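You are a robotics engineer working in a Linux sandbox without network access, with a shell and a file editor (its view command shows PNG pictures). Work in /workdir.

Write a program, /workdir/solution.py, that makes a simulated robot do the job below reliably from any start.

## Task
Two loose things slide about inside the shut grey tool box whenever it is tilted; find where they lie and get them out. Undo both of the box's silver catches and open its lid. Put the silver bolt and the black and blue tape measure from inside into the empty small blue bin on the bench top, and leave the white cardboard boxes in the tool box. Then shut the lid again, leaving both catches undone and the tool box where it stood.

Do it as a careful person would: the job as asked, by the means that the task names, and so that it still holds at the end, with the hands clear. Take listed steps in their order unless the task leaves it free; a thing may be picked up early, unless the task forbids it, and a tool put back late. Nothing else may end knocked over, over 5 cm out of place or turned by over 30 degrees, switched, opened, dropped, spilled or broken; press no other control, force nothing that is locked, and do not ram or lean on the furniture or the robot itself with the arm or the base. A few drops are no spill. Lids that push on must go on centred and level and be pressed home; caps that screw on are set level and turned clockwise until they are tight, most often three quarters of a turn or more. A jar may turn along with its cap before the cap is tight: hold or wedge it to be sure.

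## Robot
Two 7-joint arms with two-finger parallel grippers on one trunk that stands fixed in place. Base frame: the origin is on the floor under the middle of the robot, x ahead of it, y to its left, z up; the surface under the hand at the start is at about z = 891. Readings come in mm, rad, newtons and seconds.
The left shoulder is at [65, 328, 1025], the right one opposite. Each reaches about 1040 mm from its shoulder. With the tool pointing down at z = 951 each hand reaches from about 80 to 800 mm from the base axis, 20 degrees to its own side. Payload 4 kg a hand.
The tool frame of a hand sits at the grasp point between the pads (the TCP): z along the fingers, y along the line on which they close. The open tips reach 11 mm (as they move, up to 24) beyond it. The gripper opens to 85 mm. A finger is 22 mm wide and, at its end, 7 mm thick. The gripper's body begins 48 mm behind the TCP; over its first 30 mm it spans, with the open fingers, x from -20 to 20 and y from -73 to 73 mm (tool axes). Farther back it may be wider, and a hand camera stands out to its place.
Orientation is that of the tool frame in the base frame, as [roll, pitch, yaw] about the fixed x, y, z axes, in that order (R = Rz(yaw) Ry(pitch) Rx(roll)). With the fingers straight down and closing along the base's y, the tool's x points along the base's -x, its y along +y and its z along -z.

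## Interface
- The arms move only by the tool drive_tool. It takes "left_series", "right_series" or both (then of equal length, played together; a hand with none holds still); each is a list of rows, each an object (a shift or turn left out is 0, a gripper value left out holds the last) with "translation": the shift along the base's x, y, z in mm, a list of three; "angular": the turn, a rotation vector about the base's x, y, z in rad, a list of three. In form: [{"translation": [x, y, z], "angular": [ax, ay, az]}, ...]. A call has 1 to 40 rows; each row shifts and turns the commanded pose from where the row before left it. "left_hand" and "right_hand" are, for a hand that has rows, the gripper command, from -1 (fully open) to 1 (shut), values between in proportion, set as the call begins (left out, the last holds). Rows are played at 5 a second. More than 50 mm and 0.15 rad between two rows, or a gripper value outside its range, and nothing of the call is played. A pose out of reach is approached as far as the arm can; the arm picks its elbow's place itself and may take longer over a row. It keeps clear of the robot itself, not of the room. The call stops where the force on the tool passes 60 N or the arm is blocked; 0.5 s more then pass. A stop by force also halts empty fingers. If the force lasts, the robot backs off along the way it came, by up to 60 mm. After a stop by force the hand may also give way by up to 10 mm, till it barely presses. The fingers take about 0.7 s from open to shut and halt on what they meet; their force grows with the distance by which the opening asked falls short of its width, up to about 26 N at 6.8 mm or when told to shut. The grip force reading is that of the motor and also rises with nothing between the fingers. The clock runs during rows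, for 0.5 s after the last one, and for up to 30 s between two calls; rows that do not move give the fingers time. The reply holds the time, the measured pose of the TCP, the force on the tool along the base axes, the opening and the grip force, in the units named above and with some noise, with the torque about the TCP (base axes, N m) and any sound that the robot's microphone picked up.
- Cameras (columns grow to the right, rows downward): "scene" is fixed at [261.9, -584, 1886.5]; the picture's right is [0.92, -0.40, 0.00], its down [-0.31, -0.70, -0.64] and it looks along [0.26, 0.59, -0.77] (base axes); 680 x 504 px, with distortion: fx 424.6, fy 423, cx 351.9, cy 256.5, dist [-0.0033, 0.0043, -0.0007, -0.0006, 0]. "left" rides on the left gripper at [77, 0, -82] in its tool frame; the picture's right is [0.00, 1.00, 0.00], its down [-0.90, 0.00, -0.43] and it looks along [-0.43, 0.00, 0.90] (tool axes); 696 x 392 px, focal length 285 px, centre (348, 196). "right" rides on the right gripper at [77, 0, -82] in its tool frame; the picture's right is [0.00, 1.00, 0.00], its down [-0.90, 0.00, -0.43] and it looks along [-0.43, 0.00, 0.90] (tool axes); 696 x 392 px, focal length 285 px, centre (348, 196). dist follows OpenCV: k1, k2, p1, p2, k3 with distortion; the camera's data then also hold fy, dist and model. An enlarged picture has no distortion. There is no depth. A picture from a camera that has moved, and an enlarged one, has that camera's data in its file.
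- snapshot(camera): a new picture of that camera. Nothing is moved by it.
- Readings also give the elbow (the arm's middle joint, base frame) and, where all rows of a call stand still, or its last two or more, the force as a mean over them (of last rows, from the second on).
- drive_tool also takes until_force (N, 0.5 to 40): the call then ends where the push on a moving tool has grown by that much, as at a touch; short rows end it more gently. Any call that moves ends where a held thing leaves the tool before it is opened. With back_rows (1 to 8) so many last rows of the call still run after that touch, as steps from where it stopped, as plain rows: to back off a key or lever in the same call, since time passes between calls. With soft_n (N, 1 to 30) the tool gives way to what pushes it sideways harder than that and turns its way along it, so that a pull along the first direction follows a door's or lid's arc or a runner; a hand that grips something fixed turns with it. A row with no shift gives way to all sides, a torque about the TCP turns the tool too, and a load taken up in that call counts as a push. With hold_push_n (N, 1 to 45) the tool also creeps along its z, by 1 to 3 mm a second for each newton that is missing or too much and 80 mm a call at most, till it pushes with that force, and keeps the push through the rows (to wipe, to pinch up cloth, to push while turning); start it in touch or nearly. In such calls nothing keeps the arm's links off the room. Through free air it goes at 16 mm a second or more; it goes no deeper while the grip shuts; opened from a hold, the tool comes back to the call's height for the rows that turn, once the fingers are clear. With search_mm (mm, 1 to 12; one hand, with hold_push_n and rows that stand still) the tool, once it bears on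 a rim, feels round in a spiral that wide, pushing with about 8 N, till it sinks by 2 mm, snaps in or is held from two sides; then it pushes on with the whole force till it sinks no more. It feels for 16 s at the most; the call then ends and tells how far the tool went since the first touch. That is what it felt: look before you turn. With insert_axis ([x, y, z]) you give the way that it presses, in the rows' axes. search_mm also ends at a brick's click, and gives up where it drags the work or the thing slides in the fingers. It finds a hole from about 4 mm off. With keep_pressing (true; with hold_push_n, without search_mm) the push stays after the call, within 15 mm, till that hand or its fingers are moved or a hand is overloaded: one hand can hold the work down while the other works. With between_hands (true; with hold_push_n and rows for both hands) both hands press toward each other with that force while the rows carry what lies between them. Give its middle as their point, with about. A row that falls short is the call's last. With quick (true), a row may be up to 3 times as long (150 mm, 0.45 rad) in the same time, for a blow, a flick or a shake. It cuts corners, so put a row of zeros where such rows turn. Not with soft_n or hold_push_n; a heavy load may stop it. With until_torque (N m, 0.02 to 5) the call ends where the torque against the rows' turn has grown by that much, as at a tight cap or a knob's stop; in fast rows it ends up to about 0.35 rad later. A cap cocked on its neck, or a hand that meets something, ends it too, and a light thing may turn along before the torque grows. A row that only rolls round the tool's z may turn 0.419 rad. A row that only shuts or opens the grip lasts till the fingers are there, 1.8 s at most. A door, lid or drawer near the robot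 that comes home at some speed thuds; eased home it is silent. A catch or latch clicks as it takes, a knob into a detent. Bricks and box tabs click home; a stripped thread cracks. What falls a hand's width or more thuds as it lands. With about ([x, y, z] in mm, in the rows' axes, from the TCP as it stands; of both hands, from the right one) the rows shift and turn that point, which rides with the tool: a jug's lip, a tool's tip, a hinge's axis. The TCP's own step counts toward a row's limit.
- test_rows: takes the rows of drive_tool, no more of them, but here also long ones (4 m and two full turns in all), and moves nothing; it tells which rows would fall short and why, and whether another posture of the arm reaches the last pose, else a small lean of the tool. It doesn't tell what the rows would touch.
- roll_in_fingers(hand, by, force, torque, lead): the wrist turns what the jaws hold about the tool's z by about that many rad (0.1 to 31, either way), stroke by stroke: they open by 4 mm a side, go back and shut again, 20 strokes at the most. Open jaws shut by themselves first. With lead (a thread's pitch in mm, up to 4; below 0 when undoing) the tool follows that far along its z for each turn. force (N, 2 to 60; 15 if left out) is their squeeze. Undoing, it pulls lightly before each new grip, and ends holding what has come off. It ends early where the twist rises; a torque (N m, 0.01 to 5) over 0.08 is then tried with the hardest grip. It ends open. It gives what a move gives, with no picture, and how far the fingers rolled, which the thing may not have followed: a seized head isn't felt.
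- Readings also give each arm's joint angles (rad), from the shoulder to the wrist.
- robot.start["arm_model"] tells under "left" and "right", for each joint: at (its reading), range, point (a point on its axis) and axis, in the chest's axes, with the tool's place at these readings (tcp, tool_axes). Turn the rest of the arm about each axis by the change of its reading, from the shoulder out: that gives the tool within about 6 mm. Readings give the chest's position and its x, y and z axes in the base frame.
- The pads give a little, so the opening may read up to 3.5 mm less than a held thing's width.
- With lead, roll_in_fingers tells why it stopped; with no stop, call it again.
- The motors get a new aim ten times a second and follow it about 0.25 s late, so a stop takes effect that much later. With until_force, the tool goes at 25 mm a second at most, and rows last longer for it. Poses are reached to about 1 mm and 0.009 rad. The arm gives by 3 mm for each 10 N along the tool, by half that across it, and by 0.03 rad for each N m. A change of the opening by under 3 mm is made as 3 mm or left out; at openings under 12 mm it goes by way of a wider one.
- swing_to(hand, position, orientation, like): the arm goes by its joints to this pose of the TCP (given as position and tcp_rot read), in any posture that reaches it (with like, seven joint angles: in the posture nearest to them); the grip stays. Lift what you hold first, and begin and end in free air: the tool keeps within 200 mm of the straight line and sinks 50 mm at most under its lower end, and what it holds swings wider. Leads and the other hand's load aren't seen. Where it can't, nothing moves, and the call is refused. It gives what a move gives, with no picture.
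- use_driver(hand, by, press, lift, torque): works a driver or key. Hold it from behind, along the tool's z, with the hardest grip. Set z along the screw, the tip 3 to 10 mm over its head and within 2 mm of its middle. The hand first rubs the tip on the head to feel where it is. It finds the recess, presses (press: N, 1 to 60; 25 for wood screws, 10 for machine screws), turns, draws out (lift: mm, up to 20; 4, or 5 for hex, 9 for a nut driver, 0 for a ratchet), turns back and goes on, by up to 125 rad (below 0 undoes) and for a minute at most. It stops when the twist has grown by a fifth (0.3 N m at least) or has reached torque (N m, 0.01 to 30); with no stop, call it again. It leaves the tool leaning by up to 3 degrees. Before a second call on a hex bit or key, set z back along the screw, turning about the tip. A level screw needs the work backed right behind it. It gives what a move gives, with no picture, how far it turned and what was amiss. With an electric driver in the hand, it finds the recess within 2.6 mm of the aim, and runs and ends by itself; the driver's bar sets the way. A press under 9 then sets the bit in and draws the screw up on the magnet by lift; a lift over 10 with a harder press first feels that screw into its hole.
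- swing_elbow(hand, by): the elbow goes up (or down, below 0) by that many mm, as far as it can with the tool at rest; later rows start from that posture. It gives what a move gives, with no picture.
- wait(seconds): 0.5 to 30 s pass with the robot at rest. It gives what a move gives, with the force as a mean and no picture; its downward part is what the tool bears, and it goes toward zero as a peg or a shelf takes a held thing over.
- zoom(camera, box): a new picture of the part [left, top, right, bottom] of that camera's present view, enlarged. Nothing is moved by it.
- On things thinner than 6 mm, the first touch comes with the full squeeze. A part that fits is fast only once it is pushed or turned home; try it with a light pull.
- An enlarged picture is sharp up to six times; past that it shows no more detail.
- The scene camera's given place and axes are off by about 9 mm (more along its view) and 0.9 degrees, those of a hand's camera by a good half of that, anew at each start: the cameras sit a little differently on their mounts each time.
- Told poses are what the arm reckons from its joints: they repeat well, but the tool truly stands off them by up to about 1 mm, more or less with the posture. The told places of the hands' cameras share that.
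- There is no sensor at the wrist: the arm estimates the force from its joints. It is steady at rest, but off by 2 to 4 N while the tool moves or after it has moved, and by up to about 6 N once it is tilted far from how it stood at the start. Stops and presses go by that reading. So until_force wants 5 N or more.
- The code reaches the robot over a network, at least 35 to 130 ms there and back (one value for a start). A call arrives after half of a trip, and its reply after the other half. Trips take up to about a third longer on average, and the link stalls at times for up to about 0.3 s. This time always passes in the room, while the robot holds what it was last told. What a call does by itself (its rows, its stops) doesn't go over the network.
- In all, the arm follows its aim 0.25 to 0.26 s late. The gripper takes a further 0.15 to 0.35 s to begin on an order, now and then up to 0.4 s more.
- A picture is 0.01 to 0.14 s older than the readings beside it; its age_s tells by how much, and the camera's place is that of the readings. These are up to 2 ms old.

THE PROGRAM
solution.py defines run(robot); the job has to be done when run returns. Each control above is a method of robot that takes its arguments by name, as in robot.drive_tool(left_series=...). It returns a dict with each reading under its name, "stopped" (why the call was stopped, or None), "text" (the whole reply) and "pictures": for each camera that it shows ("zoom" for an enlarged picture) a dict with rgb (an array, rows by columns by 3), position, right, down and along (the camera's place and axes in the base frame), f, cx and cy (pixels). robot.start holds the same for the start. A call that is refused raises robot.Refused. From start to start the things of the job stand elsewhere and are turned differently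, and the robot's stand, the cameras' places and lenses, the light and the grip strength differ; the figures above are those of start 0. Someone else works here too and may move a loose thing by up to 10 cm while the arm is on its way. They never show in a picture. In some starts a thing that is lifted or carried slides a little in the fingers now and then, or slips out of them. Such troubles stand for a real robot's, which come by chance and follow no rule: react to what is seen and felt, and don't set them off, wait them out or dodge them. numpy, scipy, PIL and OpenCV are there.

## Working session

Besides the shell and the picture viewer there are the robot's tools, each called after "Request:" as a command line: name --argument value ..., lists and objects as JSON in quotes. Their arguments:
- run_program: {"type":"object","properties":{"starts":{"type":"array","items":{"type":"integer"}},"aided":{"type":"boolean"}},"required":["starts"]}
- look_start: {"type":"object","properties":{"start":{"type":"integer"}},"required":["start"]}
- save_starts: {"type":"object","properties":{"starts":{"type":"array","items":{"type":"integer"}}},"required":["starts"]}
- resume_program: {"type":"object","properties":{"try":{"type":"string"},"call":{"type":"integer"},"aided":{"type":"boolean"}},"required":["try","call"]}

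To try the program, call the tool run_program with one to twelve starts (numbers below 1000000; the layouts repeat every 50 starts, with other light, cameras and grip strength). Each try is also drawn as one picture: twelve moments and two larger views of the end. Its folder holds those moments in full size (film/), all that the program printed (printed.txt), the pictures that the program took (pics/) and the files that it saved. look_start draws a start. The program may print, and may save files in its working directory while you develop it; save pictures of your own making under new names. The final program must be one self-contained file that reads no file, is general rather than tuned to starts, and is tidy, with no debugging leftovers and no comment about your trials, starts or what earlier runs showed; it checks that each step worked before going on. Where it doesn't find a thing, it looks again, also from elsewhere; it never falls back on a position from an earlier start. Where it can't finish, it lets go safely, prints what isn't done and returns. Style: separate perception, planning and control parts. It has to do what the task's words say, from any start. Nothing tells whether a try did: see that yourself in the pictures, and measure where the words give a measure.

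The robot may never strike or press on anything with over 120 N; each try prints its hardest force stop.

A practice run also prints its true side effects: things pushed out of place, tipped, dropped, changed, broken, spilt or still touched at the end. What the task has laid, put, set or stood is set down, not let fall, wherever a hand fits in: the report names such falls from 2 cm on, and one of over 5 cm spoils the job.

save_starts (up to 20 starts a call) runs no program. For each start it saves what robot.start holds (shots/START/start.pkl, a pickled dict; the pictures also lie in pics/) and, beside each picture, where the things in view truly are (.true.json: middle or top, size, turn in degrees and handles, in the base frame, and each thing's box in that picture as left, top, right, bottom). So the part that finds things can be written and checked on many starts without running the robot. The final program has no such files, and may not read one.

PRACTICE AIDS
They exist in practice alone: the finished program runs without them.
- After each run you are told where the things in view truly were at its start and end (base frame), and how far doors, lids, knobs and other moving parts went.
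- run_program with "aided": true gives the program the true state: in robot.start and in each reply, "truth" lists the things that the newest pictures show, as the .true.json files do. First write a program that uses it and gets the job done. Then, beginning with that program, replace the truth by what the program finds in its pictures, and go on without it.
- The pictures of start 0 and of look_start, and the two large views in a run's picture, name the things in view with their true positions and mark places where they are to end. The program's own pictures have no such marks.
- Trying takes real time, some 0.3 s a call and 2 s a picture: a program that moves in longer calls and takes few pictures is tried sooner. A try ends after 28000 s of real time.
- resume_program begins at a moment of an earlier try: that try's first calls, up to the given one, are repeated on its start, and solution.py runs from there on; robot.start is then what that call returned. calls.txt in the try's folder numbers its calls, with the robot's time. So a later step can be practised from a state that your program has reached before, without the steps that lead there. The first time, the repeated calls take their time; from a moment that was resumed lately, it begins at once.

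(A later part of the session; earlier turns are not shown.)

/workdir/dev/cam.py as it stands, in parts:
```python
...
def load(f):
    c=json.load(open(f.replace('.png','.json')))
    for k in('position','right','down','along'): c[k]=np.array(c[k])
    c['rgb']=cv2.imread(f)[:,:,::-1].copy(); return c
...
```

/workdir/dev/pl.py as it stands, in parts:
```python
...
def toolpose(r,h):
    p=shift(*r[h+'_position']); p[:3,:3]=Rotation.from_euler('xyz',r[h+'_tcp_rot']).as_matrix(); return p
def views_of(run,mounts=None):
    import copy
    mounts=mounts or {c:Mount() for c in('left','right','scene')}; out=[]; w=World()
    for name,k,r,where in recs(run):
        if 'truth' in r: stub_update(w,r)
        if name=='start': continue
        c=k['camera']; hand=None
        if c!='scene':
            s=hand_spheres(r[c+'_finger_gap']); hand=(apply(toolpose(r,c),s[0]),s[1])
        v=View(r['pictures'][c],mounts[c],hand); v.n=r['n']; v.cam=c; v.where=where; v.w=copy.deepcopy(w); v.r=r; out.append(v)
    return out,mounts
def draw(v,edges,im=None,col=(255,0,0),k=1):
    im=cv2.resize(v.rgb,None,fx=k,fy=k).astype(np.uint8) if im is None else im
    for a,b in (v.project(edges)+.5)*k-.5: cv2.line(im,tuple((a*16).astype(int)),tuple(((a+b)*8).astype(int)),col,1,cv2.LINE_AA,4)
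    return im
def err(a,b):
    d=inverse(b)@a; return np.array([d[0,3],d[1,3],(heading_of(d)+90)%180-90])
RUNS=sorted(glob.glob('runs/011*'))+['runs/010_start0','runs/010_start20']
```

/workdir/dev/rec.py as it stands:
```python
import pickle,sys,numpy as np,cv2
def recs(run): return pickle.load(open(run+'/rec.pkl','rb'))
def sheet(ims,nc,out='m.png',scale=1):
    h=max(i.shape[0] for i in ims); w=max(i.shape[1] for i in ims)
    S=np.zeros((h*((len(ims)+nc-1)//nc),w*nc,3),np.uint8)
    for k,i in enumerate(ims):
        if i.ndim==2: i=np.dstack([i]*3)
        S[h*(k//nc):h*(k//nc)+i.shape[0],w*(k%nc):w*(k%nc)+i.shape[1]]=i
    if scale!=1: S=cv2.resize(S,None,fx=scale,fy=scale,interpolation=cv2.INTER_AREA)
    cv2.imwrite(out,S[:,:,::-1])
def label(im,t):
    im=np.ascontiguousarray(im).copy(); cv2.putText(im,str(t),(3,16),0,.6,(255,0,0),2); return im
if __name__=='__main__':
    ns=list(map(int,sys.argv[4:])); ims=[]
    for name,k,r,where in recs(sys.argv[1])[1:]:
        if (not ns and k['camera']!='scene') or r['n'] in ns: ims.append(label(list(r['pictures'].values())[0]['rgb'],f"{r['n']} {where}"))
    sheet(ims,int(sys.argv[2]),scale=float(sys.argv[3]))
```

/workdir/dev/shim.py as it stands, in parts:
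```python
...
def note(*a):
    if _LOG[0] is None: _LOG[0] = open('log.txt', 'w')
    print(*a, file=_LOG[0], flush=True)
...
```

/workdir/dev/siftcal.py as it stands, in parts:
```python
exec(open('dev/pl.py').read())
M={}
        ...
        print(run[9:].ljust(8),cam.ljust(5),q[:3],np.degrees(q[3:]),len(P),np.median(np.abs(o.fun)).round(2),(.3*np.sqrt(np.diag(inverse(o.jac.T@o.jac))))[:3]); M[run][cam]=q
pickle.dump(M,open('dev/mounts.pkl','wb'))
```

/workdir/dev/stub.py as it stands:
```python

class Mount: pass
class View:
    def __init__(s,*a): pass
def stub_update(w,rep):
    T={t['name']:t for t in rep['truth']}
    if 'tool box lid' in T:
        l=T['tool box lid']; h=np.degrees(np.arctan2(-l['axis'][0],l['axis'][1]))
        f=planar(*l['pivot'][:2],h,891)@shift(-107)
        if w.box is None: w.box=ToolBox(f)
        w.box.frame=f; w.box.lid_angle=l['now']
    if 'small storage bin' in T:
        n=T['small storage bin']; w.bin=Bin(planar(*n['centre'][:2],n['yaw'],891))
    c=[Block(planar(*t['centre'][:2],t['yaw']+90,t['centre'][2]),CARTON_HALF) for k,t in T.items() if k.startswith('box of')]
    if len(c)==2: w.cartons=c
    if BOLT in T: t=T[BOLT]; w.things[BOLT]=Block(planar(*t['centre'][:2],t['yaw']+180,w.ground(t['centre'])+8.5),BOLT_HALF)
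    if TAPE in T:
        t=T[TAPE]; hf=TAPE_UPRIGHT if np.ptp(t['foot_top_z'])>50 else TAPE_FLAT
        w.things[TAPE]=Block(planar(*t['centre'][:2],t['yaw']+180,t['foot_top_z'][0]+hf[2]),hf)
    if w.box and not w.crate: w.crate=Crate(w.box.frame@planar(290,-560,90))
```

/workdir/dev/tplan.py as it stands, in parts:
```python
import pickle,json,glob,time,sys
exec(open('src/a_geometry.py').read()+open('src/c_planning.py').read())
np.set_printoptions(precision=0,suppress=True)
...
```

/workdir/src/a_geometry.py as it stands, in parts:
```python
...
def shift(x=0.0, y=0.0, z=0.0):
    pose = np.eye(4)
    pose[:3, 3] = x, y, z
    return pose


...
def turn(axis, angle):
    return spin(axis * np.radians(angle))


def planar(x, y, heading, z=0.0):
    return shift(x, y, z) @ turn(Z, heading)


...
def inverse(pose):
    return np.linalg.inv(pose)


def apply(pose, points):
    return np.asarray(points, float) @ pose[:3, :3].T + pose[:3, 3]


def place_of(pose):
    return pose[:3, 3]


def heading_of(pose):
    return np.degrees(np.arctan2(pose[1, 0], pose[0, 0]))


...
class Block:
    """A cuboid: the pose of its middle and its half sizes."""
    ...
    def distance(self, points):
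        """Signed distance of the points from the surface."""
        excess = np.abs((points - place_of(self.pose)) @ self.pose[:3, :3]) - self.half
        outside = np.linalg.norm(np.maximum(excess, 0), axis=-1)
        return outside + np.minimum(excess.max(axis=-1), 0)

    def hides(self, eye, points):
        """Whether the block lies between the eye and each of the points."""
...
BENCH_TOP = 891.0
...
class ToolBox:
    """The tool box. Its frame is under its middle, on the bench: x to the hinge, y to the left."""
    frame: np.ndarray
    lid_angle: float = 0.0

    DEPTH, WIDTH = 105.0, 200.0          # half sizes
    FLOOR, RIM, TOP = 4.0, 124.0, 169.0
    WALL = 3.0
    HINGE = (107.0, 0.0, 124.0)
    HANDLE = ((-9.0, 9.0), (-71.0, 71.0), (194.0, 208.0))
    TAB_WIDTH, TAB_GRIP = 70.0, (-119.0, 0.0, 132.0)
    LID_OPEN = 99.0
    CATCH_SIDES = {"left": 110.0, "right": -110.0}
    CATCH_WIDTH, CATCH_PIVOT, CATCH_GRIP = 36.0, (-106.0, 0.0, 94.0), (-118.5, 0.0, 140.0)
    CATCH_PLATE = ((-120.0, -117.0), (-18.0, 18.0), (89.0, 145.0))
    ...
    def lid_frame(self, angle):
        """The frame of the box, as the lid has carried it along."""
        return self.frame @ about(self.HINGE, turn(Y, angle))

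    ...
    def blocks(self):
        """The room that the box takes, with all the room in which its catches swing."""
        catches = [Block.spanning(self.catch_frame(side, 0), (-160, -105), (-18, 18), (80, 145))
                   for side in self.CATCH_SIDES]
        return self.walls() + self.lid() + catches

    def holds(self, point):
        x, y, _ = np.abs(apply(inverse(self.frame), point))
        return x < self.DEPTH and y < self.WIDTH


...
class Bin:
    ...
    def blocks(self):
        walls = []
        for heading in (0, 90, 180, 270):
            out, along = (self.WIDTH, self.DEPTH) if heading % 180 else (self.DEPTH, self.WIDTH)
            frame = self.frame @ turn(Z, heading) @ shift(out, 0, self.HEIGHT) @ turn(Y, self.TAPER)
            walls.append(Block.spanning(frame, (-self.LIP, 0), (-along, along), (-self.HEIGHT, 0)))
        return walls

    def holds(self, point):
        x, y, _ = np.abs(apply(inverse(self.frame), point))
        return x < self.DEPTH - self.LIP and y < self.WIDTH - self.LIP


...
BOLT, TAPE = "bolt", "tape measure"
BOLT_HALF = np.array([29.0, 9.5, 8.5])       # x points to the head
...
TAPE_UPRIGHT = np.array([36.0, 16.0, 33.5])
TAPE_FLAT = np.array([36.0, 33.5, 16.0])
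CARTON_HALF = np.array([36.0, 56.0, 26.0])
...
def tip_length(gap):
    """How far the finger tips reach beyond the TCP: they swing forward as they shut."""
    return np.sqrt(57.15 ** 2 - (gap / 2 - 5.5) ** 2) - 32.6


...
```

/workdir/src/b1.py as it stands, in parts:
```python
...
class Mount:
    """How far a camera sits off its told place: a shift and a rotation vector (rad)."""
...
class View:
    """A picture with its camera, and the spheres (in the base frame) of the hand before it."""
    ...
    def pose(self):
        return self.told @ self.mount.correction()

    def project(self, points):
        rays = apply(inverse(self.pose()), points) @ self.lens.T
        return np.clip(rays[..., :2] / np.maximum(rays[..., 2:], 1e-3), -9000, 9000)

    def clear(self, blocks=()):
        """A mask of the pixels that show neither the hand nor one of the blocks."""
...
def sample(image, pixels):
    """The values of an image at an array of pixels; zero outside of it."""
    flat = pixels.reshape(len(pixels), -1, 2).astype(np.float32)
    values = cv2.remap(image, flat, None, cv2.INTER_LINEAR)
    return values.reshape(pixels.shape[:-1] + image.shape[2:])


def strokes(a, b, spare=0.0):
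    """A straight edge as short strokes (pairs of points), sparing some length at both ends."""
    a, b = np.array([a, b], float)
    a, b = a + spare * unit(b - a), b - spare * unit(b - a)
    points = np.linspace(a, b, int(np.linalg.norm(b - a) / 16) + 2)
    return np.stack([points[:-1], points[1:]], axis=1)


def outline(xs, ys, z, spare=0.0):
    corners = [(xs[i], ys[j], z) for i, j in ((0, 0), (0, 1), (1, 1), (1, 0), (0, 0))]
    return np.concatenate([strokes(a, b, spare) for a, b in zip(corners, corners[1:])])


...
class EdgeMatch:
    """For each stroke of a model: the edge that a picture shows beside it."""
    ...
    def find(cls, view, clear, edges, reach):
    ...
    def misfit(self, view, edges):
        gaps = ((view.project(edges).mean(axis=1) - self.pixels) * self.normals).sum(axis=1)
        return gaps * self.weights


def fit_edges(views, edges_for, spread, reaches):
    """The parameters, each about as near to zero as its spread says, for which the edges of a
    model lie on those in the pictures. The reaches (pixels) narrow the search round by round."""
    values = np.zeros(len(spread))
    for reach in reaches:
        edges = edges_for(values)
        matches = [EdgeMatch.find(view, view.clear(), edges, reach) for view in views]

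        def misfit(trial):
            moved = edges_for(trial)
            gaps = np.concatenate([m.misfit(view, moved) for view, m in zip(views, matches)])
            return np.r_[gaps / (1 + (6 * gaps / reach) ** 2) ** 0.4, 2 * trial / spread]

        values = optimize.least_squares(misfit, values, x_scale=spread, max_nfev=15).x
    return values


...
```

```bash
cd /workdir && cat > dev/joint.py <<'E'
exec(open('dev/pl.py').read())
import copy
names='lidx lidd lidw lidz rimx rimd rimw rimz bind binw binz padfar padnear padg padtip padthick lidlow carx cary carz'.split()
d0=np.array([0,105,200,174,0,104,199,127,100,150,150,-11,11,0,0,7,125,36,56,26.])
def pads(gap,d):
    g,t=gap/2+d[13],tip_length(gap)+d[14]; E=[]
    for s in(-1,1):
        for a,b in(((d[11],s*g,t-30),(d[11],s*g,t-6)),((d[11]+5,s*g,t),(d[12]-5,s*g,t)),((d[12],s*g,t-34),(d[12],s*g,t-6)),((d[12],s*(g+d[15]),t-34),(d[12],s*(g+d[15]),t-6))):
            p=np.linspace(a,b,4); E.append(np.stack([p[:-1],p[1:]],1))
    return np.concatenate(E)
U=outline((-105,105),(-200,200),0,18)/[105,200,1]; UC=outline((-36,36),(-56,56),0,3)/[36,56,1]
def model(v,d):
    if v.hand is None: return apply(v.tool,pads(v.gap,d))
    b=v.w.box; E=[]
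    if b.lid_angle<3: E.append(apply(b.frame,U*[d[1],d[2],1]+[d[0],0,d[3]]))
    else:
        E.append(apply(b.frame,U*[d[5],d[6],1]+[d[4],0,d[7]]))
        for z in(d[3],d[16]): E.append(apply(b.lid_frame(b.lid_angle),strokes((0,-190,0),(0,190,0))+[d[0]-d[1],0,z]))
        if b.holds(place_of(v.told)):
            for c in v.w.cartons: E.append(apply(c.pose,UC*[d[17],d[18],1]+[0,0,d[19]]))
    E.append(apply(v.w.bin.frame,U*[d[8],d[9],1]+[0,0,d[10]]))
    return np.concatenate(E)
if __name__=='__main__':
  G=[]
  for run in RUNS:
    V,m=views_of(run)
    for cam in('left','right'):
        L=[v for v in V if v.cam==cam]; B=[]
        for v in L:
            v.tool=toolpose(v.r,cam); v.gap=v.r[cam+'_finger_gap']; v.r=None; v.rgb=np.zeros(v.rgb.shape[:2],bool)
            if 'survey' in v.where or 'undo' in v.where: b=copy.copy(v); b.hand=None; B.append(b)
        q=np.zeros(6); sil=np.tile(np.repeat([1,1,0,0],3),2)>0
        for reach in(40,25,12,6):
            m[cam].error=q; ms=[EdgeMatch.find(v,np.ones((392,696),np.float32),model(v,d0)[sil],reach) for v in B]
            def f(q):
                m[cam].error=q; return np.concatenate([a.misfit(v,model(v,d0)[sil]) for a,v in zip(ms,B)]+[q/Mount.SPREAD*[1,1,1,30,30,30]])
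            q=optimize.least_squares(f,q,x_scale=Mount.SPREAD,loss='soft_l1',f_scale=reach/8,max_nfev=10).x
        m[cam].error=q; G.append([run,cam,m[cam],L+B,q.copy()])
  d=d0.copy()
  for reach in(8,6,4,3,3):
    H=np.eye(len(d))*.3; g=(d-d0)*.3; back=[]
    for run,cam,mt,L,_ in G:
        q=mt.error.copy(); ms=[EdgeMatch.find(v,v.clear(),model(v,d),reach) for v in L]
        def f(p):
            mt.error=p[:6]; return np.concatenate([a.misfit(v,model(v,p[6:])) for a,v in zip(ms,L)])
        p=np.r_[q,d]; r=f(p); st=np.r_[Mount.SPREAD,np.ones(len(d))]*.01
        J=np.stack([(f(p+e*st)-r)/s for e,s in zip(np.eye(len(p)),st)],1); mt.error=q
        w=1/(1+(r/(reach/4))**2); A=J.T@(J*w[:,None]); b=J.T@(w*r); P=1/np.array(Mount.SPREAD)**2; A[:6,:6]+=np.diag(P); b[:6]+=P*q
        Ai=inverse(A[:6,:6]); H+=A[6:,6:]-A[6:,:6]@Ai@A[:6,6:]; g+=b[6:]-A[6:,:6]@Ai@b[:6]; back.append((Ai,A[:6,6:],b[:6]))
    dd=-np.linalg.solve(H,g); d+=dd
    for (run,cam,mt,L,_),(Ai,C,b) in zip(G,back): mt.error=mt.error-Ai@(b+C@dd)
    print(' '.join(f'{n}={x:.1f}' for n,x in zip(names,d)),flush=True)
  M={}
  for run,cam,mt,L,q in G:
    M.setdefault(run,{})[cam]=mt.error; print(run[9:].ljust(8),cam.ljust(5),q[:3],mt.error[:3],np.degrees(mt.error[3:]))
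  pickle.dump(M,open('dev/mounts.pkl','wb'))
E
time python3 dev/joint.py
```

```text
lidx=-0.1 lidd=104.0 lidw=200.0 lidz=173.7 rimx=1.5 rimd=103.8 rimw=198.6 rimz=127.2 bind=100.0 binw=149.7 binz=149.0 padfar=-11.3 padnear=12.5 padg=0.5 padtip=0.4 padthick=5.7 lidlow=124.7 carx=36.1 cary=55.9 carz=26.1
lidx=0.0 lidd=103.8 lidw=200.0 lidz=173.6 rimx=2.2 rimd=103.8 rimw=198.1 rimz=127.5 bind=99.9 binw=149.7 binz=149.1 padfar=-11.7 padnear=12.4 padg=0.7 padtip=0.6 padthick=5.4 lidlow=124.1 carx=36.1 cary=55.9 carz=26.3
lidx=0.1 lidd=103.8 lidw=200.1 lidz=173.7 rimx=2.8 rimd=104.0 rimw=197.9 rimz=127.6 bind=99.8 binw=149.6 binz=149.3 padfar=-11.7 padnear=12.5 padg=0.7 padtip=0.5 padthick=5.3 lidlow=123.7 carx=36.1 cary=56.0 carz=26.5
lidx=0.1 lidd=103.8 lidw=200.1 lidz=173.7 rimx=3.2 rimd=104.2 rimw=197.7 rimz=127.7 bind=99.8 binw=149.6 binz=149.3 padfar=-11.7 padnear=12.5 padg=0.7 padtip=0.4 padthick=5.2 lidlow=123.5 carx=36.1 cary=56.0 carz=26.6
lidx=0.2 lidd=103.8 lidw=200.1 lidz=173.7 rimx=3.5 rimd=104.2 rimw=197.2 rimz=127.9 bind=99.8 binw=149.6 binz=149.3 padfar=-11.7 padnear=12.5 padg=0.7 padtip=0.4 padthick=5.2 lidlow=123.4 carx=36.1 cary=56.0 carz=26.6
start1   left  [ 1.36 -4.15 -3.79] [ 1.49 -5.17 -5.12] [-0.41 -0.2  -0.4 ]
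start1   right [  3.76  -2.   -10.67] [  3.25  -1.84 -12.  ] [ 0.18  0.14 -0.09]
start16  left  [-0.39  0.51  2.59] [-0.79  1.24  0.61] [ 0.48  0.16 -0.16]
start16  right [ 1.32  7.22 -3.18] [ 1.64  5.65 -3.94] [-0.54 -0.06  0.34]
start2   left  [ 1.13 -5.01 -7.12] [ 0.03 -5.09 -9.18] [ 0.26  0.17 -0.6 ]
start2   right [-1.82  0.72 -4.09] [-1.49  0.13 -5.88] [-0.01 -0.31 -0.49]
start27  left  [ 2.76 -2.42  5.67] [ 3.43 -1.35  3.54] [ 0.55 -0.32  0.01]
start27  right [  1.42  -5.21 -15.48] [  1.64  -6.45 -15.22] [-0.2  -0.17 -0.16]
start29  left  [0.88 2.71 0.29] [ 0.55  2.74 -1.8 ] [ 0.27 -0.02 -0.48]
start29  right [-0.4   7.85 -4.98] [-0.47  6.91 -6.57] [-0.12  0.11  0.08]
start36  left  [ 3.72 -3.89 10.37] [ 2.29 -3.84  8.66] [ 0.2   0.67 -0.12]
start36  right [ 1.75 -3.36  3.65] [ 1.44 -4.59  2.83] [-0.55  0.33  0.37]
start37  left  [1.14 0.1  2.18] [ 0.42 -1.01  1.04] [-0.48  0.34  0.06]
start37  right [-0.41 -0.67 -5.99] [-1.34  0.86 -8.97] [0.75 0.43 0.07]
start5   left  [-3.38  2.   -9.37] [ -2.14   0.6  -10.28] [-0.55 -0.33  0.47]
start5   right [ 1.83 -4.5   6.14] [ 1.09 -5.02  5.15] [-0.06  0.35 -0.03]
start6   left  [ 3.43  0.53 12.03] [ 2.58  0.3  10.22] [-0.    0.34 -0.33]
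start6   right [-2.25  3.78  1.07] [-1.53  2.32 -0.26] [-0.57 -0.26  0.11]
start8   left  [ 0.83  2.67 -7.59] [  0.67   3.61 -10.01] [0.72 0.17 0.27]
start8   right [ 3.56  1.55 11.14] [3.56 2.71 9.63] [ 0.56 -0.07 -0.16]
start0   left  [ 3.01  3.22 -6.26] [ 2.24  3.25 -8.09] [ 0.3   0.16 -0.58]
start0   right [-1.27 -2.07 15.08] [-2.09 -3.53 15.04] [-0.22  0.22 -0.08]
start20  left  [  1.34  -0.57 -12.95] [  1.8   -1.12 -14.39] [ 0.01 -0.15 -0.07]
start20  right [ 0.76  1.46 -5.06] [ 0.9   0.71 -7.12] [-0.46 -0.04  0.14]
real	0m49.294s
user	0m54.853s
sys	0m2.037s
```

```bash
cd /workdir && python3 - <<'E'
s=open('src/b1.py').read()
a=s.index('def fit_edges'); 
s=s[:a]+'''def fit_edges(sketch, spread, reaches):
    """The values, each about as near to zero as its spread says, for which the sketched edges (a
    list of pairs of a view and strokes) lie on those in the pictures. The reaches (pixels) narrow
    the search round by round."""
    values = np.zeros(len(spread))
    for reach in reaches:
        matches = [EdgeMatch.find(view, view.clear(), edges, reach) for view, edges in sketch(values)]

        def misfit(trial):
            gaps = np.concatenate([m.misfit(*pair) for m, pair in zip(matches, sketch(trial))])
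            return np.r_[gaps / (1 + (6 * gaps / reach) ** 2) ** 0.4, 2 * trial / spread]

        values = optimize.least_squares(misfit, values, x_scale=spread, max_nfev=15).x
    return values


def support(view, clear, edges, blocks=()):
    """How many of the strokes the picture bears out, and how many it should show."""
    match = EdgeMatch.find(view, clear, edges, 3)
    for block in blocks:
        match.seen &= ~block.hides(place_of(view.pose()), edges.mean(axis=1))
    return np.array([(match.weights * (np.abs(match.offsets) < 2))[match.seen].sum(), match.seen.sum()])


def pad_edges(gap):
    """The edges of the finger pads that stand out against the background, in the tool frame."""
    g, tip = gap / 2 + 0.7, tip_length(gap) + 0.4
    return np.concatenate([strokes((-11.7, s * g, tip - 30), (-11.7, s * g, tip - 6), length=6)
                           for s in (-1, 1)] +
                          [strokes((-7, s * g, tip), (7, s * g, tip), length=4) for s in (-1, 1)])


def calibrate(shots):
    """Finds how a hand's camera sits from where it shows that hand's pads. The shots are views
    with no hand masked out, each with the pose of the tool and the gap."""
    mount = shots[0][0].mount

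    def sketch(offset):
        mount.error[:3] = offset
        return [(view, apply(tool, pad_edges(gap))) for view, tool, gap in shots]

    found, seen = sum(support(view, view.clear(), edges)
                      for view, edges in sketch(fit_edges(sketch, (12, 12, 12), (45, 25, 12, 5))))
    return found / max(seen, 1)


class Plane:
    """A level grid around a frame, onto which pictures are laid flat and searched for patterns."""

    def __init__(self, frame, depth, width, step):
        x, y = np.mgrid[-depth:depth:step, -width:width:step]
        self.frame, self.step = frame, step
        self.points = apply(frame, np.dstack([x, y, 0 * x]))
        self.allowed = np.ones(x.shape, bool)

    def layer(self, views, height, feature, blocks=()):
        """A feature of what lies that high over each cell: its mean in the views that show it."""
        total = count = 0
        for view in views:
            pixels = view.project(self.points + height * Z)
            seen = cv2.erode(sample(view.clear(blocks), pixels), np.ones((5, 5))) > 0.99
            total, count = total + feature(sample(view.rgb, pixels)) * seen, count + seen
        return total / np.maximum(count, 1)

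    def search(self, pattern, radius, headings):
        """The pose and the score of the best match. For the coordinates of a window turned to a
        heading, the pattern gives pairs of a layer and the weights to lay on it."""
        cells = int(radius / self.step)
        u, v = np.mgrid[-cells:cells + 1, -cells:cells + 1] * self.step
        best, best_score = None, -np.inf
        for heading in headings:
            window = (u + 1j * v) * np.exp(-1j * np.radians(heading))
            scores = sum(cv2.filter2D(np.float32(layer), -1, np.float32(weights),
                                      borderType=cv2.BORDER_CONSTANT)
                         for layer, weights in pattern(window.real, window.imag, heading))
            _, score, _, (j, i) = cv2.minMaxLoc(np.where(self.allowed, scores, -1))
            if score > best_score:
                x, y, z = self.points[i, j]
                best, best_score = planar(x, y, heading_of(self.frame) + heading, z), score
        return best, best_score


def within(x, y, depth, width):
    return (np.abs(x) <= depth) & (np.abs(y) <= width)


def mean_of(mask):
    return mask / mask.sum()


def ramp(values, low, high):
    return np.clip((values - low) / (high - low), 0, 1)


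def blue(rgb):
    return ramp((rgb[..., 2] - rgb[..., 0]) / (rgb[..., 2] + 25), 0.15, 0.3)


def slopes_of(rgb):
    """The slope of each colour's tone, as complex numbers."""
    along_x, along_y = np.gradient(np.log(rgb + 25), axis=(0, 1))
    return along_x + 1j * along_y


def lines(rgb, faint=0.04):
    """Edges as complex numbers: twice the angle of the normal, and a strength up to one."""
    squares = slopes_of(rgb) ** 2
    return squares.mean(axis=2) / (np.abs(squares).mean(axis=2) + faint ** 2)


def facing(layer, heading):
    """Of a layer of lines: plus where their normal has that heading, minus where it is across."""
    return (layer * np.exp(-2j * np.radians(heading))).real


def darkness(rgb):
    """How much darker each cell is than those around it."""
    tone = np.log(rgb.max(axis=2) + 10)
    return ramp(cv2.morphologyEx(tone, cv2.MORPH_CLOSE, np.ones((17, 17))) - tone, 0.2, 0.6)


def rim_weights(x, y, depth, width, band):
    """Weights for lines that face along x, which give about one on the rim of a rectangle."""
    sides = within(np.abs(x) - depth, y, band, width - band)
    ends = within(x, np.abs(y) - width, depth - band, band)
    return (1.0 * sides - ends) / (sides | ends).sum() * band / 6


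def search_box(views, plane, is_open=False):
    """Where the pictures look most like the tool box: its outline and the black handle on it."""
    edges = plane.layer(views, ToolBox.RIM if is_open else ToolBox.TOP, lines)
    dark = plane.layer(views, np.mean(ToolBox.HANDLE[2]), darkness) * (not is_open)
    blues = plane.layer(views, ToolBox.TOP, blue)

    def pattern(x, y, heading):
        top = within(x, y, ToolBox.DEPTH - 12, ToolBox.WIDTH - 12)
        return [(facing(edges, heading), rim_weights(x, y, ToolBox.DEPTH, ToolBox.WIDTH, 10)),
                (dark, 0.6 * mean_of(within(x, y, 10, 70)) - mean_of(top & ~within(x, y, 40, 100))),
                (blues, -mean_of(top))]

    frame, score = plane.search(pattern, 240, range(0, 180, 4))
    return frame @ turn(Z, 180 * (frame[:2, 0] @ frame[:2, 3] < 0)), score


def search_blue_bin(views, plane, kind):
    """Where the pictures look most like the open top of a blue bin of that kind."""
    edges, blues = (plane.layer(views, kind.HEIGHT, feature) for feature in (lines, blue))
    depth, width = kind.DEPTH, kind.WIDTH

    def pattern(x, y, heading):
        top = within(x, y, depth, width)
        rim = top & ~within(x, y, depth - 25, width - 25)
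        around = within(x, y, depth + 40, width + 40) & ~top
        return [(facing(edges, heading), 0.5 * rim_weights(x, y, depth - 5, width - 5, 12)),
                (blues, 0.5 * mean_of(top) + 0.5 * mean_of(rim) - mean_of(around))]

    return plane.search(pattern, np.hypot(depth, width) + 55, range(0, 180, 4))
'''
s=s.replace('''def strokes(a, b, spare=0.0):''','''def strokes(a, b, spare=0.0, length=16.0):''').replace("np.linalg.norm(b - a) / 16)","np.linalg.norm(b - a) / length)")
open('src/b1.py','w').write(s)
s=open('src/a_geometry.py').read().replace("4.0, 124.0, 169.0","4.0, 127.0, 174.0"); open('src/a_geometry.py','w').write(s)
E
cat >> dev/pl.py <<'E'
MT=pickle.load(open('dev/mounts.pkl','rb'))
def cal_views(run):
    V,m=views_of(run)
    for c,e in MT[run].items(): m[c].error=e.copy()
    return V
E
cat > /tmp/t5.py <<'E'
exec(open('dev/pl.py').read())
for run in RUNS:
    V,m=views_of(run); st=recs(run)[0][2]; o=[]
    for c,v in(('left',V[1]),('right',V[2])):
        s=calibrate([(View(r['pictures'][c],m[c]),toolpose(r,c),r[c+'_finger_gap']) for r in(st,v.r)])
        o+=[(m[c].error[:3]-MT[run][c][:3]).round(1),round(s,2)]
    P=Plane(shift(450,0,BENCH_TOP),800,1000,5); w=V[6].w; t=time.time()
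    f,s=search_box(V[:3],P); o+=['box',err(f,w.box.frame).round(),round(s,2)]
    f,s=search_blue_bin(V[:3],P,Bin); o+=['bin',err(f,w.bin.frame).round(),round(s,2)]
    f,s=search_blue_bin(V[:3],P,Crate); o+=['crate',err(f,w.box.frame).round(),round(s,2)]; t=time.time()-t
    P.allowed=np.linalg.norm(P.points-place_of(w.box.frame),axis=2)>100; o+=[round(search_box(V[:3],P)[1],2)]
    P.allowed=np.linalg.norm(P.points-place_of(w.bin.frame),axis=2)>100; o+=[round(search_blue_bin(V[:3],P,Bin)[1],2)]
    print(run[14:],*o,round(t,1))
E
python3 /tmp/t5.py
```

```text
1 [-0.1  1.4  0.1] 0.97 [ 0.2 -1.5  0.1] 0.91 box [  0. -10.   0.] 1.15 bin [-0. -2. -2.] 1.32 crate [ 280. -590.  -88.] 1.12 0.55 0.8 2.0
16 [ 0.  -0.7  0.9] 0.93 [ 0.1  0.7 -1.1] 0.93 box [5. 5. 0.] 0.94 bin [-21.   4.   4.] 1.18 crate [ 295. -565.  -88.] 0.78 0.77 0.62 2.2
2 [0.8 0.4 1.1] 1.0 [-0.5 -0.3  0.2] 0.93 box [0. 5. 0.] 1.06 bin [ -1. -18.   0.] 1.06 crate [ 270. -540.  -88.] 1.09 0.6 1.01 2.3
27 [-0.6 -0.7  0.6] 0.99 [-0.1  0.9 -1.6] 0.96 box [  0. -37.  -1.] 1.11 bin [ 0. -8. -1.] 1.23 crate [-60. 157.  -5.] 0.56 0.77 1.05 2.1
29 [-0.4  0.3 -0.5] 0.55 [0.2 0.4 0.5] 0.93 box [0. 5. 0.] 1.19 bin [-1. -2. -1.] 1.35 crate [ 275. -545.  -88.] 1.03 0.88 0.84 2.2
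36 [ 1.4 -0.6  0.4] 0.96 [ 0.4  1.5 -0.1] 0.96 box [5. 5. 0.] 1.13 bin [2. 6. 0.] 0.94 crate [ 260. -545.  -88.] 0.85 0.63 0.6 2.1
37 [ 1.2  0.6 -0.8] 0.97 [ 1.3 -1.3  2.3] 0.97 box [-5. -5.  0.] 1.06 bin [10.  8.  1.] 1.65 crate [ 255. -590.  -88.] 1.05 0.65 0.78 2.1
5 [-0.7  0.2 -0.2] 0.88 [0.8 0.8 0.1] 0.99 box [0. 5. 0.] 1.12 bin [-4.  5.  0.] 1.2 crate [ 140. -430.    4.] 0.74 0.67 0.62 2.2
6 [1.  0.3 0.5] 0.99 [-1.4  0.4  0. ] 0.77 box [5. 5. 0.] 1.15 bin [ 7. -1.  2.] 1.6 crate [ 295. -555.  -88.] 1.1 0.65 0.76 2.1
8 [ 0.3 -1.6  0.4] 0.98 [-0.1 -0.8  0.5] 1.0 box [0. 0. 0.] 1.15 bin [-4.  3. -2.] 1.66 crate [ 260. -570.  -88.] 1.05 0.66 0.8 2.2
0 [ 1.1 -0.2  0.6] 0.97 [ 0.6  1.7 -1.6] 0.64 box [-10.   5.   0.] 1.1 bin [14. -2. -1.] 1.31 crate [ 230. -565.  -88.] 0.77 0.64 0.79 2.1
20 [-0.2  0.1 -0.2] 1.0 [0.2 0.8 0.7] 0.96 box [-713.  243.   19.] 0.75 bin [-20.  -2.   0.] 1.34 crate [ -10. -559.   87.] 0.58 0.75 0.89 2.1
```

```bash
cd /workdir && cat > /tmp/t6.py <<'E'
exec(open('dev/pl.py').read())
ims=[]
for run in ('runs/011_start27','runs/011_start5','runs/010_start20','runs/011_start2'):
    V=cal_views(run); P=Plane(shift(450,0,BENCH_TOP),800,1000,5)
    for v in V[:3]: ims.append(cv2.resize(v.rgb,None,fx=400/v.rgb.shape[1],fy=400/v.rgb.shape[1],interpolation=cv2.INTER_AREA).astype(np.uint8))
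    ims.append((np.abs(P.layer(V[:3],174,lines))*255).astype(np.uint8))
    ims.append((np.dstack([np.abs(P.layer(V[:3],320,lines))]*2+[P.layer(V[:3],320,blue)])*255).astype(np.uint8))
sheet(ims,5)
E
python3 /tmp/t6.py
```

```text
(no output)
```

View /workdir/m.png

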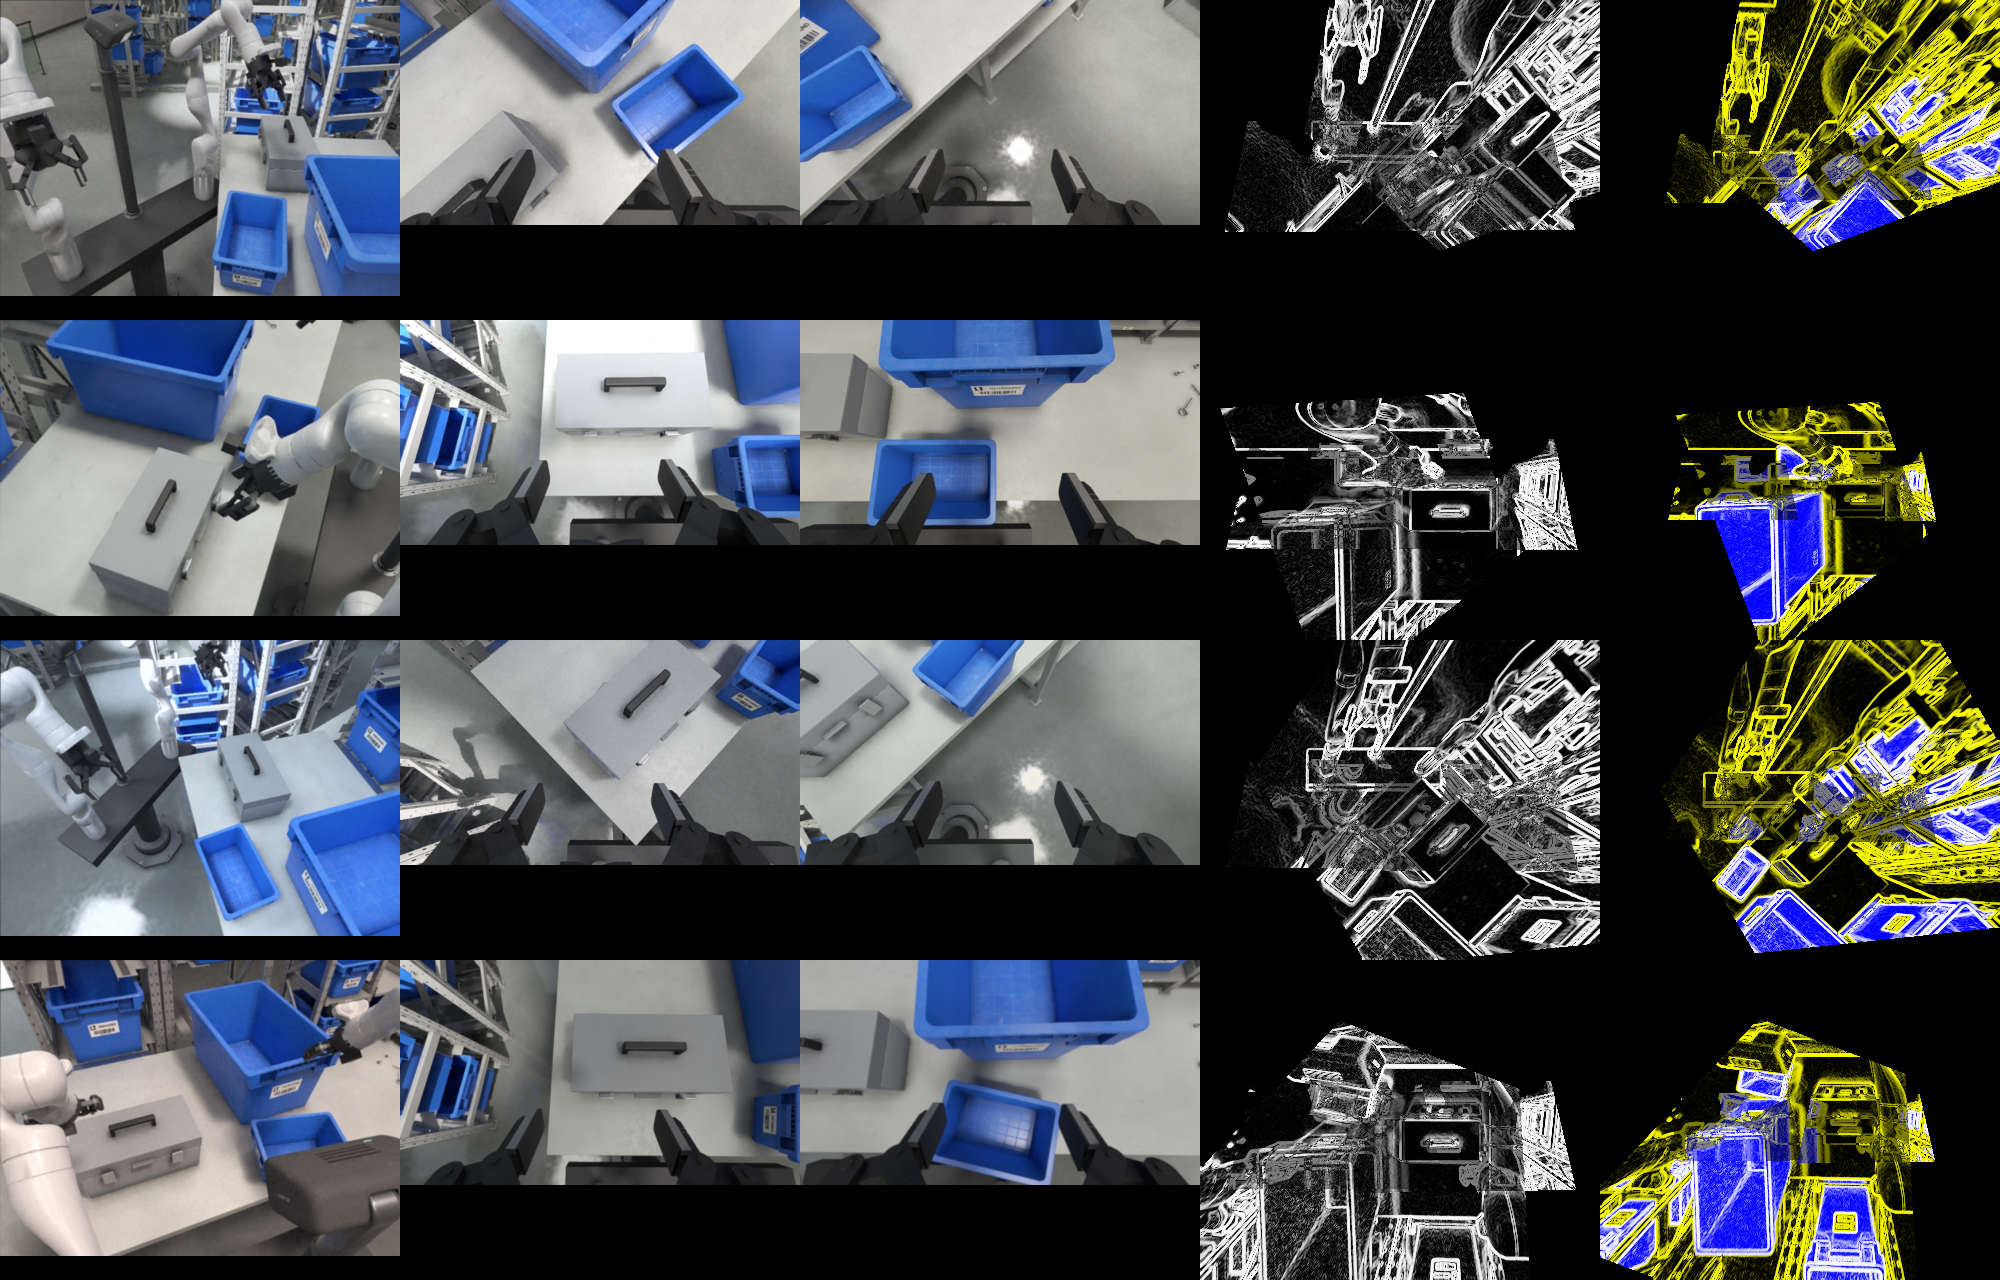

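```bash
cd /workdir && cat > src/b2.py <<'E'


def find_cartons(views, box):
    """The cardboard boxes in the open tool box, by the coloured band along their white tops."""
    depth, width, height = CARTON_HALF
    plane = Plane(box.frame @ shift(z=box.FLOOR + height), box.DEPTH + 20, box.WIDTH + 20, 2.0)
    bands = plane.layer(views, height, lambda rgb: blue(rgb[..., ::-1] * (1.25, 1, 1)))
    light = plane.layer(views, height, lambda rgb: np.log(rgb[..., 0] + 25))
    light = ramp(light - np.median(light), 0.0, 0.3)

    def pattern(x, y, heading):
        top = within(x, y, depth, width)
        band = top & (x > depth - 19)
        return [(bands, mean_of(band) - mean_of(top & ~band)),
                (light, mean_of(top) - mean_of(within(x, y, depth + 8, width + 8) & ~top))]

    cartons = []
    while len(cartons) < 4:
        pose, score = plane.search(pattern, 80, range(0, 360, 6))
        note("carton", score)
        if score < 0.75:
            break
        cartons.append(Block(pose, CARTON_HALF))
        plane.allowed &= cartons[-1].distance(plane.points) > depth - 8
    return cartons


def tape_shape(half):
    """Points on the hull of the tape measure, a thick disc with rounded edges."""
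    angles = np.linspace(0, 2 * np.pi, 20, endpoint=False)
    rings = [np.c_[size * np.cos(angles), np.full(20, side * along), size * np.sin(angles)]
             for size, along in ((1.0, 0.7), (0.8, 1.0)) for side in (-1, 1)]
    return np.concatenate(rings)[:, (0, 1, 2) if half[2] > half[1] else (0, 2, 1)] * half


def dark_spots(rgb):
    """A layer whose sum over a shape tells how much of its outline is sharp and darker inside."""
    slope = slopes_of(rgb)[..., 1:].mean(axis=2)
    slope *= np.abs(slope) / (np.abs(slope) ** 2 + 0.04 ** 2)
    return np.gradient(slope.real, axis=0) + np.gradient(slope.imag, axis=1)


def search_tape(view, plane, blocks):
    """Where the view looks most like the tape measure: dark, with a sharp outline, and blue in
    parts where the ground is not, or the other way round."""
    ground = sample(view.rgb, view.project(plane.points))[plane.allowed]
    shade, tint = np.percentile(ground.max(axis=1), 60), np.median(blue(ground))
    dark = plane.layer([view], 30, lambda rgb: ramp(rgb.max(axis=2) / shade, 0.9, 0.5), blocks)
    odd = plane.layer([view], 30, lambda rgb: np.abs(blue(rgb) - tint), blocks)
    dark = np.maximum(dark, odd * (1 - tint))
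    odd = cv2.dilate(odd, np.ones((7, 7)))
    spots = plane.layer([view], 30, dark_spots)

    def pattern(x, y, heading):
        hull = apply(planar(*near[:2], heading_of(plane.frame) + heading, near[2] + half[2]), tape_shape(half))
        eye = place_of(view.pose())
        cast = eye + (hull - eye) * ((near[2] + 30 - eye[2]) / (hull[:, 2] - eye[2]))[:, None]
        cells = ((cast - near) @ plane.frame[:3, :3])[:, 1::-1] / plane.step + len(x) // 2
        shape = np.zeros(x.shape, np.float32)
        contour = cv2.convexHull(np.round(16 * cells).astype(np.int32))
        cv2.fillConvexPoly(shape, contour, 1, shift=4)
        around = mean_of(shape) - mean_of(cv2.dilate(shape, np.ones((13, 13))) - shape)
        return [(spots, shape * 16 / cv2.arcLength(contour, True)), (dark, 0.7 * around),
                (odd, 0.7 * mean_of(shape))]

    found = []
    for half, headings in ((TAPE_UPRIGHT, range(0, 180, 4)), (TAPE_FLAT, range(0, 180, 45))):
        near = place_of(view.pose()) * (1, 1, 0) + plane.frame[2, 3] * Z
        for stride in (3, 1):
            pose, score = plane.search(pattern, 80, headings[::stride])
            near = place_of(pose)
        found.append((Block(shift(z=half[2]) @ pose, half), score))
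    return max(found, key=lambda match: match[1])


def search_bolt(views, plane, blocks):
    """Where the views look most like the bolt: a narrow bundle of lines that ends both ways."""
    edges = plane.layer(views, 7, lambda rgb: lines(rgb, 0.03), blocks)
    length = BOLT_HALF[0]

    def pattern(x, y, heading):
        body = within(x, y, length, 6)
        beyond = within(x, y, length + 22, 6) & ~within(x, y, length + 3, 6)
        beside = within(x, y, length, 20) & ~within(x, y, length, 11)
        along = facing(edges, heading + 90)
        return [(along, 0.5 * mean_of(body)), (np.maximum(along, 0), -0.5 * mean_of(beyond)),
                (np.abs(edges), 0.5 * mean_of(body) - 0.3 * mean_of(beyond) - 0.3 * mean_of(beside))]

    pose, score = plane.search(pattern, length + 24, range(0, 180, 6))
    return Block(shift(z=BOLT_HALF[2]) @ pose, BOLT_HALF), score
E
cat > /tmp/t7.py <<'E'
exec(open('dev/pl.py').read())
N=[]; note=lambda *a:N.append(a[1])
S={}; bad=[]
for run in RUNS:
    for v in cal_views(run):
        w=v.w
        if v.cam=='scene' or 'look_at' not in v.where or not w.things or w.box.lid_angle<90: continue
        T=v.pose(); d=T[:3,:3]@[0,-.2,1]; tg=T[:3,3]+d*(895-T[2,3])/d[2]
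        if np.linalg.norm(tg[:2]-w.box.frame[:2,3])<160:
            kind='box'; mk=lambda s:Plane(w.box.frame@shift(z=4),130,230,s); ok=lambda P:within(*apply(inverse(w.box.frame),P.points).transpose(2,0,1)[:2],95,190)
            N.clear(); C=find_cartons([v],w.box)
            S.setdefault(('carton',''),[]).append([len(C),N[0],N[1],N[-1]]+[max(min(np.abs(err(c.pose,t.pose)).max() for t in w.cartons) for c in C)])
        elif w.bin.holds(tg): kind='bin'; C=[]; mk=lambda s:Plane(w.bin.frame@shift(z=4),120,170,s); ok=lambda P:within(*apply(inverse(w.bin.frame),P.points).transpose(2,0,1)[:2],70,120)
        else: kind='bench'; C=w.box.blocks()+w.bin.blocks(); mk=lambda s:Plane(w.box.frame@shift(-210,-150),120,220,s); ok=lambda P:within(*apply(inverse(P.frame),P.points).transpose(2,0,1)[:2],90,190)
        for name in(TAPE,BOLT):
            t=w.things[name]; P=mk(2 if name==TAPE else 1.25); P.allowed=ok(P); dist=np.linalg.norm(P.points[...,:2]-t.pose[:2,3],axis=2)
            fn=(lambda:search_tape(v,P,C)) if name==TAPE else (lambda:search_bolt([v],P,C+[w.things[TAPE]]))
            if dist[P.allowed].min()<5:
                b,s=fn(); e=err(b.pose,t.pose); S.setdefault((name,kind+' true'),[]).append([s,*e,b.half[2]])
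                if np.abs(e).max()>8: bad.append(label(draw(v,apply(b.pose,outline(*(b.half[:2,None]*[-1,1]),0))),f'{run[14:]} {v.n} {name} {s:.2f}'))
            P.allowed&=dist>60; b,s=fn(); S.setdefault((name,kind+' false'),[]).append([s])
for k in sorted(S): a=np.array(S[k]); print(k,len(a),'min',a.min(0),'med',np.median(a,0),'max',a.max(0))
print(len(bad))
if bad: sheet(bad[:9],3)
E
time python3 /tmp/t7.py
```

```text
Traceback (most recent call last):
  File "/tmp/t7.py", line 12, in <module>
    S.setdefault(('carton',''),[]).append([len(C),N[0],N[1],N[-1]]+[max(min(np.abs(err(c.pose,t.pose)).max() for t in w.cartons) for c in C)])
                                                       ~^^^
IndexError: list index out of range

real	1m47.712s
user	1m45.662s
sys	0m0.410s
```

```bash
cd /workdir && cat > /tmp/t8.py <<'E'
exec(open('dev/pl.py').read())
N=[]; note=lambda *a:N.append(round(a[1],2)); ims=[]
for run in RUNS:
    v=[v for v in cal_views(run) if v.where=='bring/look_at/look'][0]; N.clear(); t=time.time(); find_cartons([v],v.w.box); print(run[14:],N,round(time.time()-t,1),end='; ')
    P=Plane(v.w.box.frame@shift(z=56)@turn(Z,180),70,230,.7); ims.append(label(sample(v.rgb,v.project(P.points)).astype(np.uint8),run[14:]))
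sheet(ims,3)
E
python3 /tmp/t8.py
```

```text
1 [1.5, 1.26, 0.48] 0.7; 16 [1.47, 1.19, 0.52] 0.7; 2 [1.5, 1.31, 0.48] 0.8; 27 [1.53, 1.16, 0.52] 0.7; 29 [1.44, 1.12, 0.51] 0.8; 36 [1.41, 1.2, 0.51] 0.7; 37 [1.48, 1.19, 0.51] 0.7; 5 [1.45, 1.1, 0.51] 0.8; 6 [1.49, 1.15, 0.55] 0.7; 8 [1.49, 1.16, 0.48] 0.7; 0 [1.43, 1.08, 0.52] 0.8; 20 [1.49, 1.24, 0.45] 0.7; 
```

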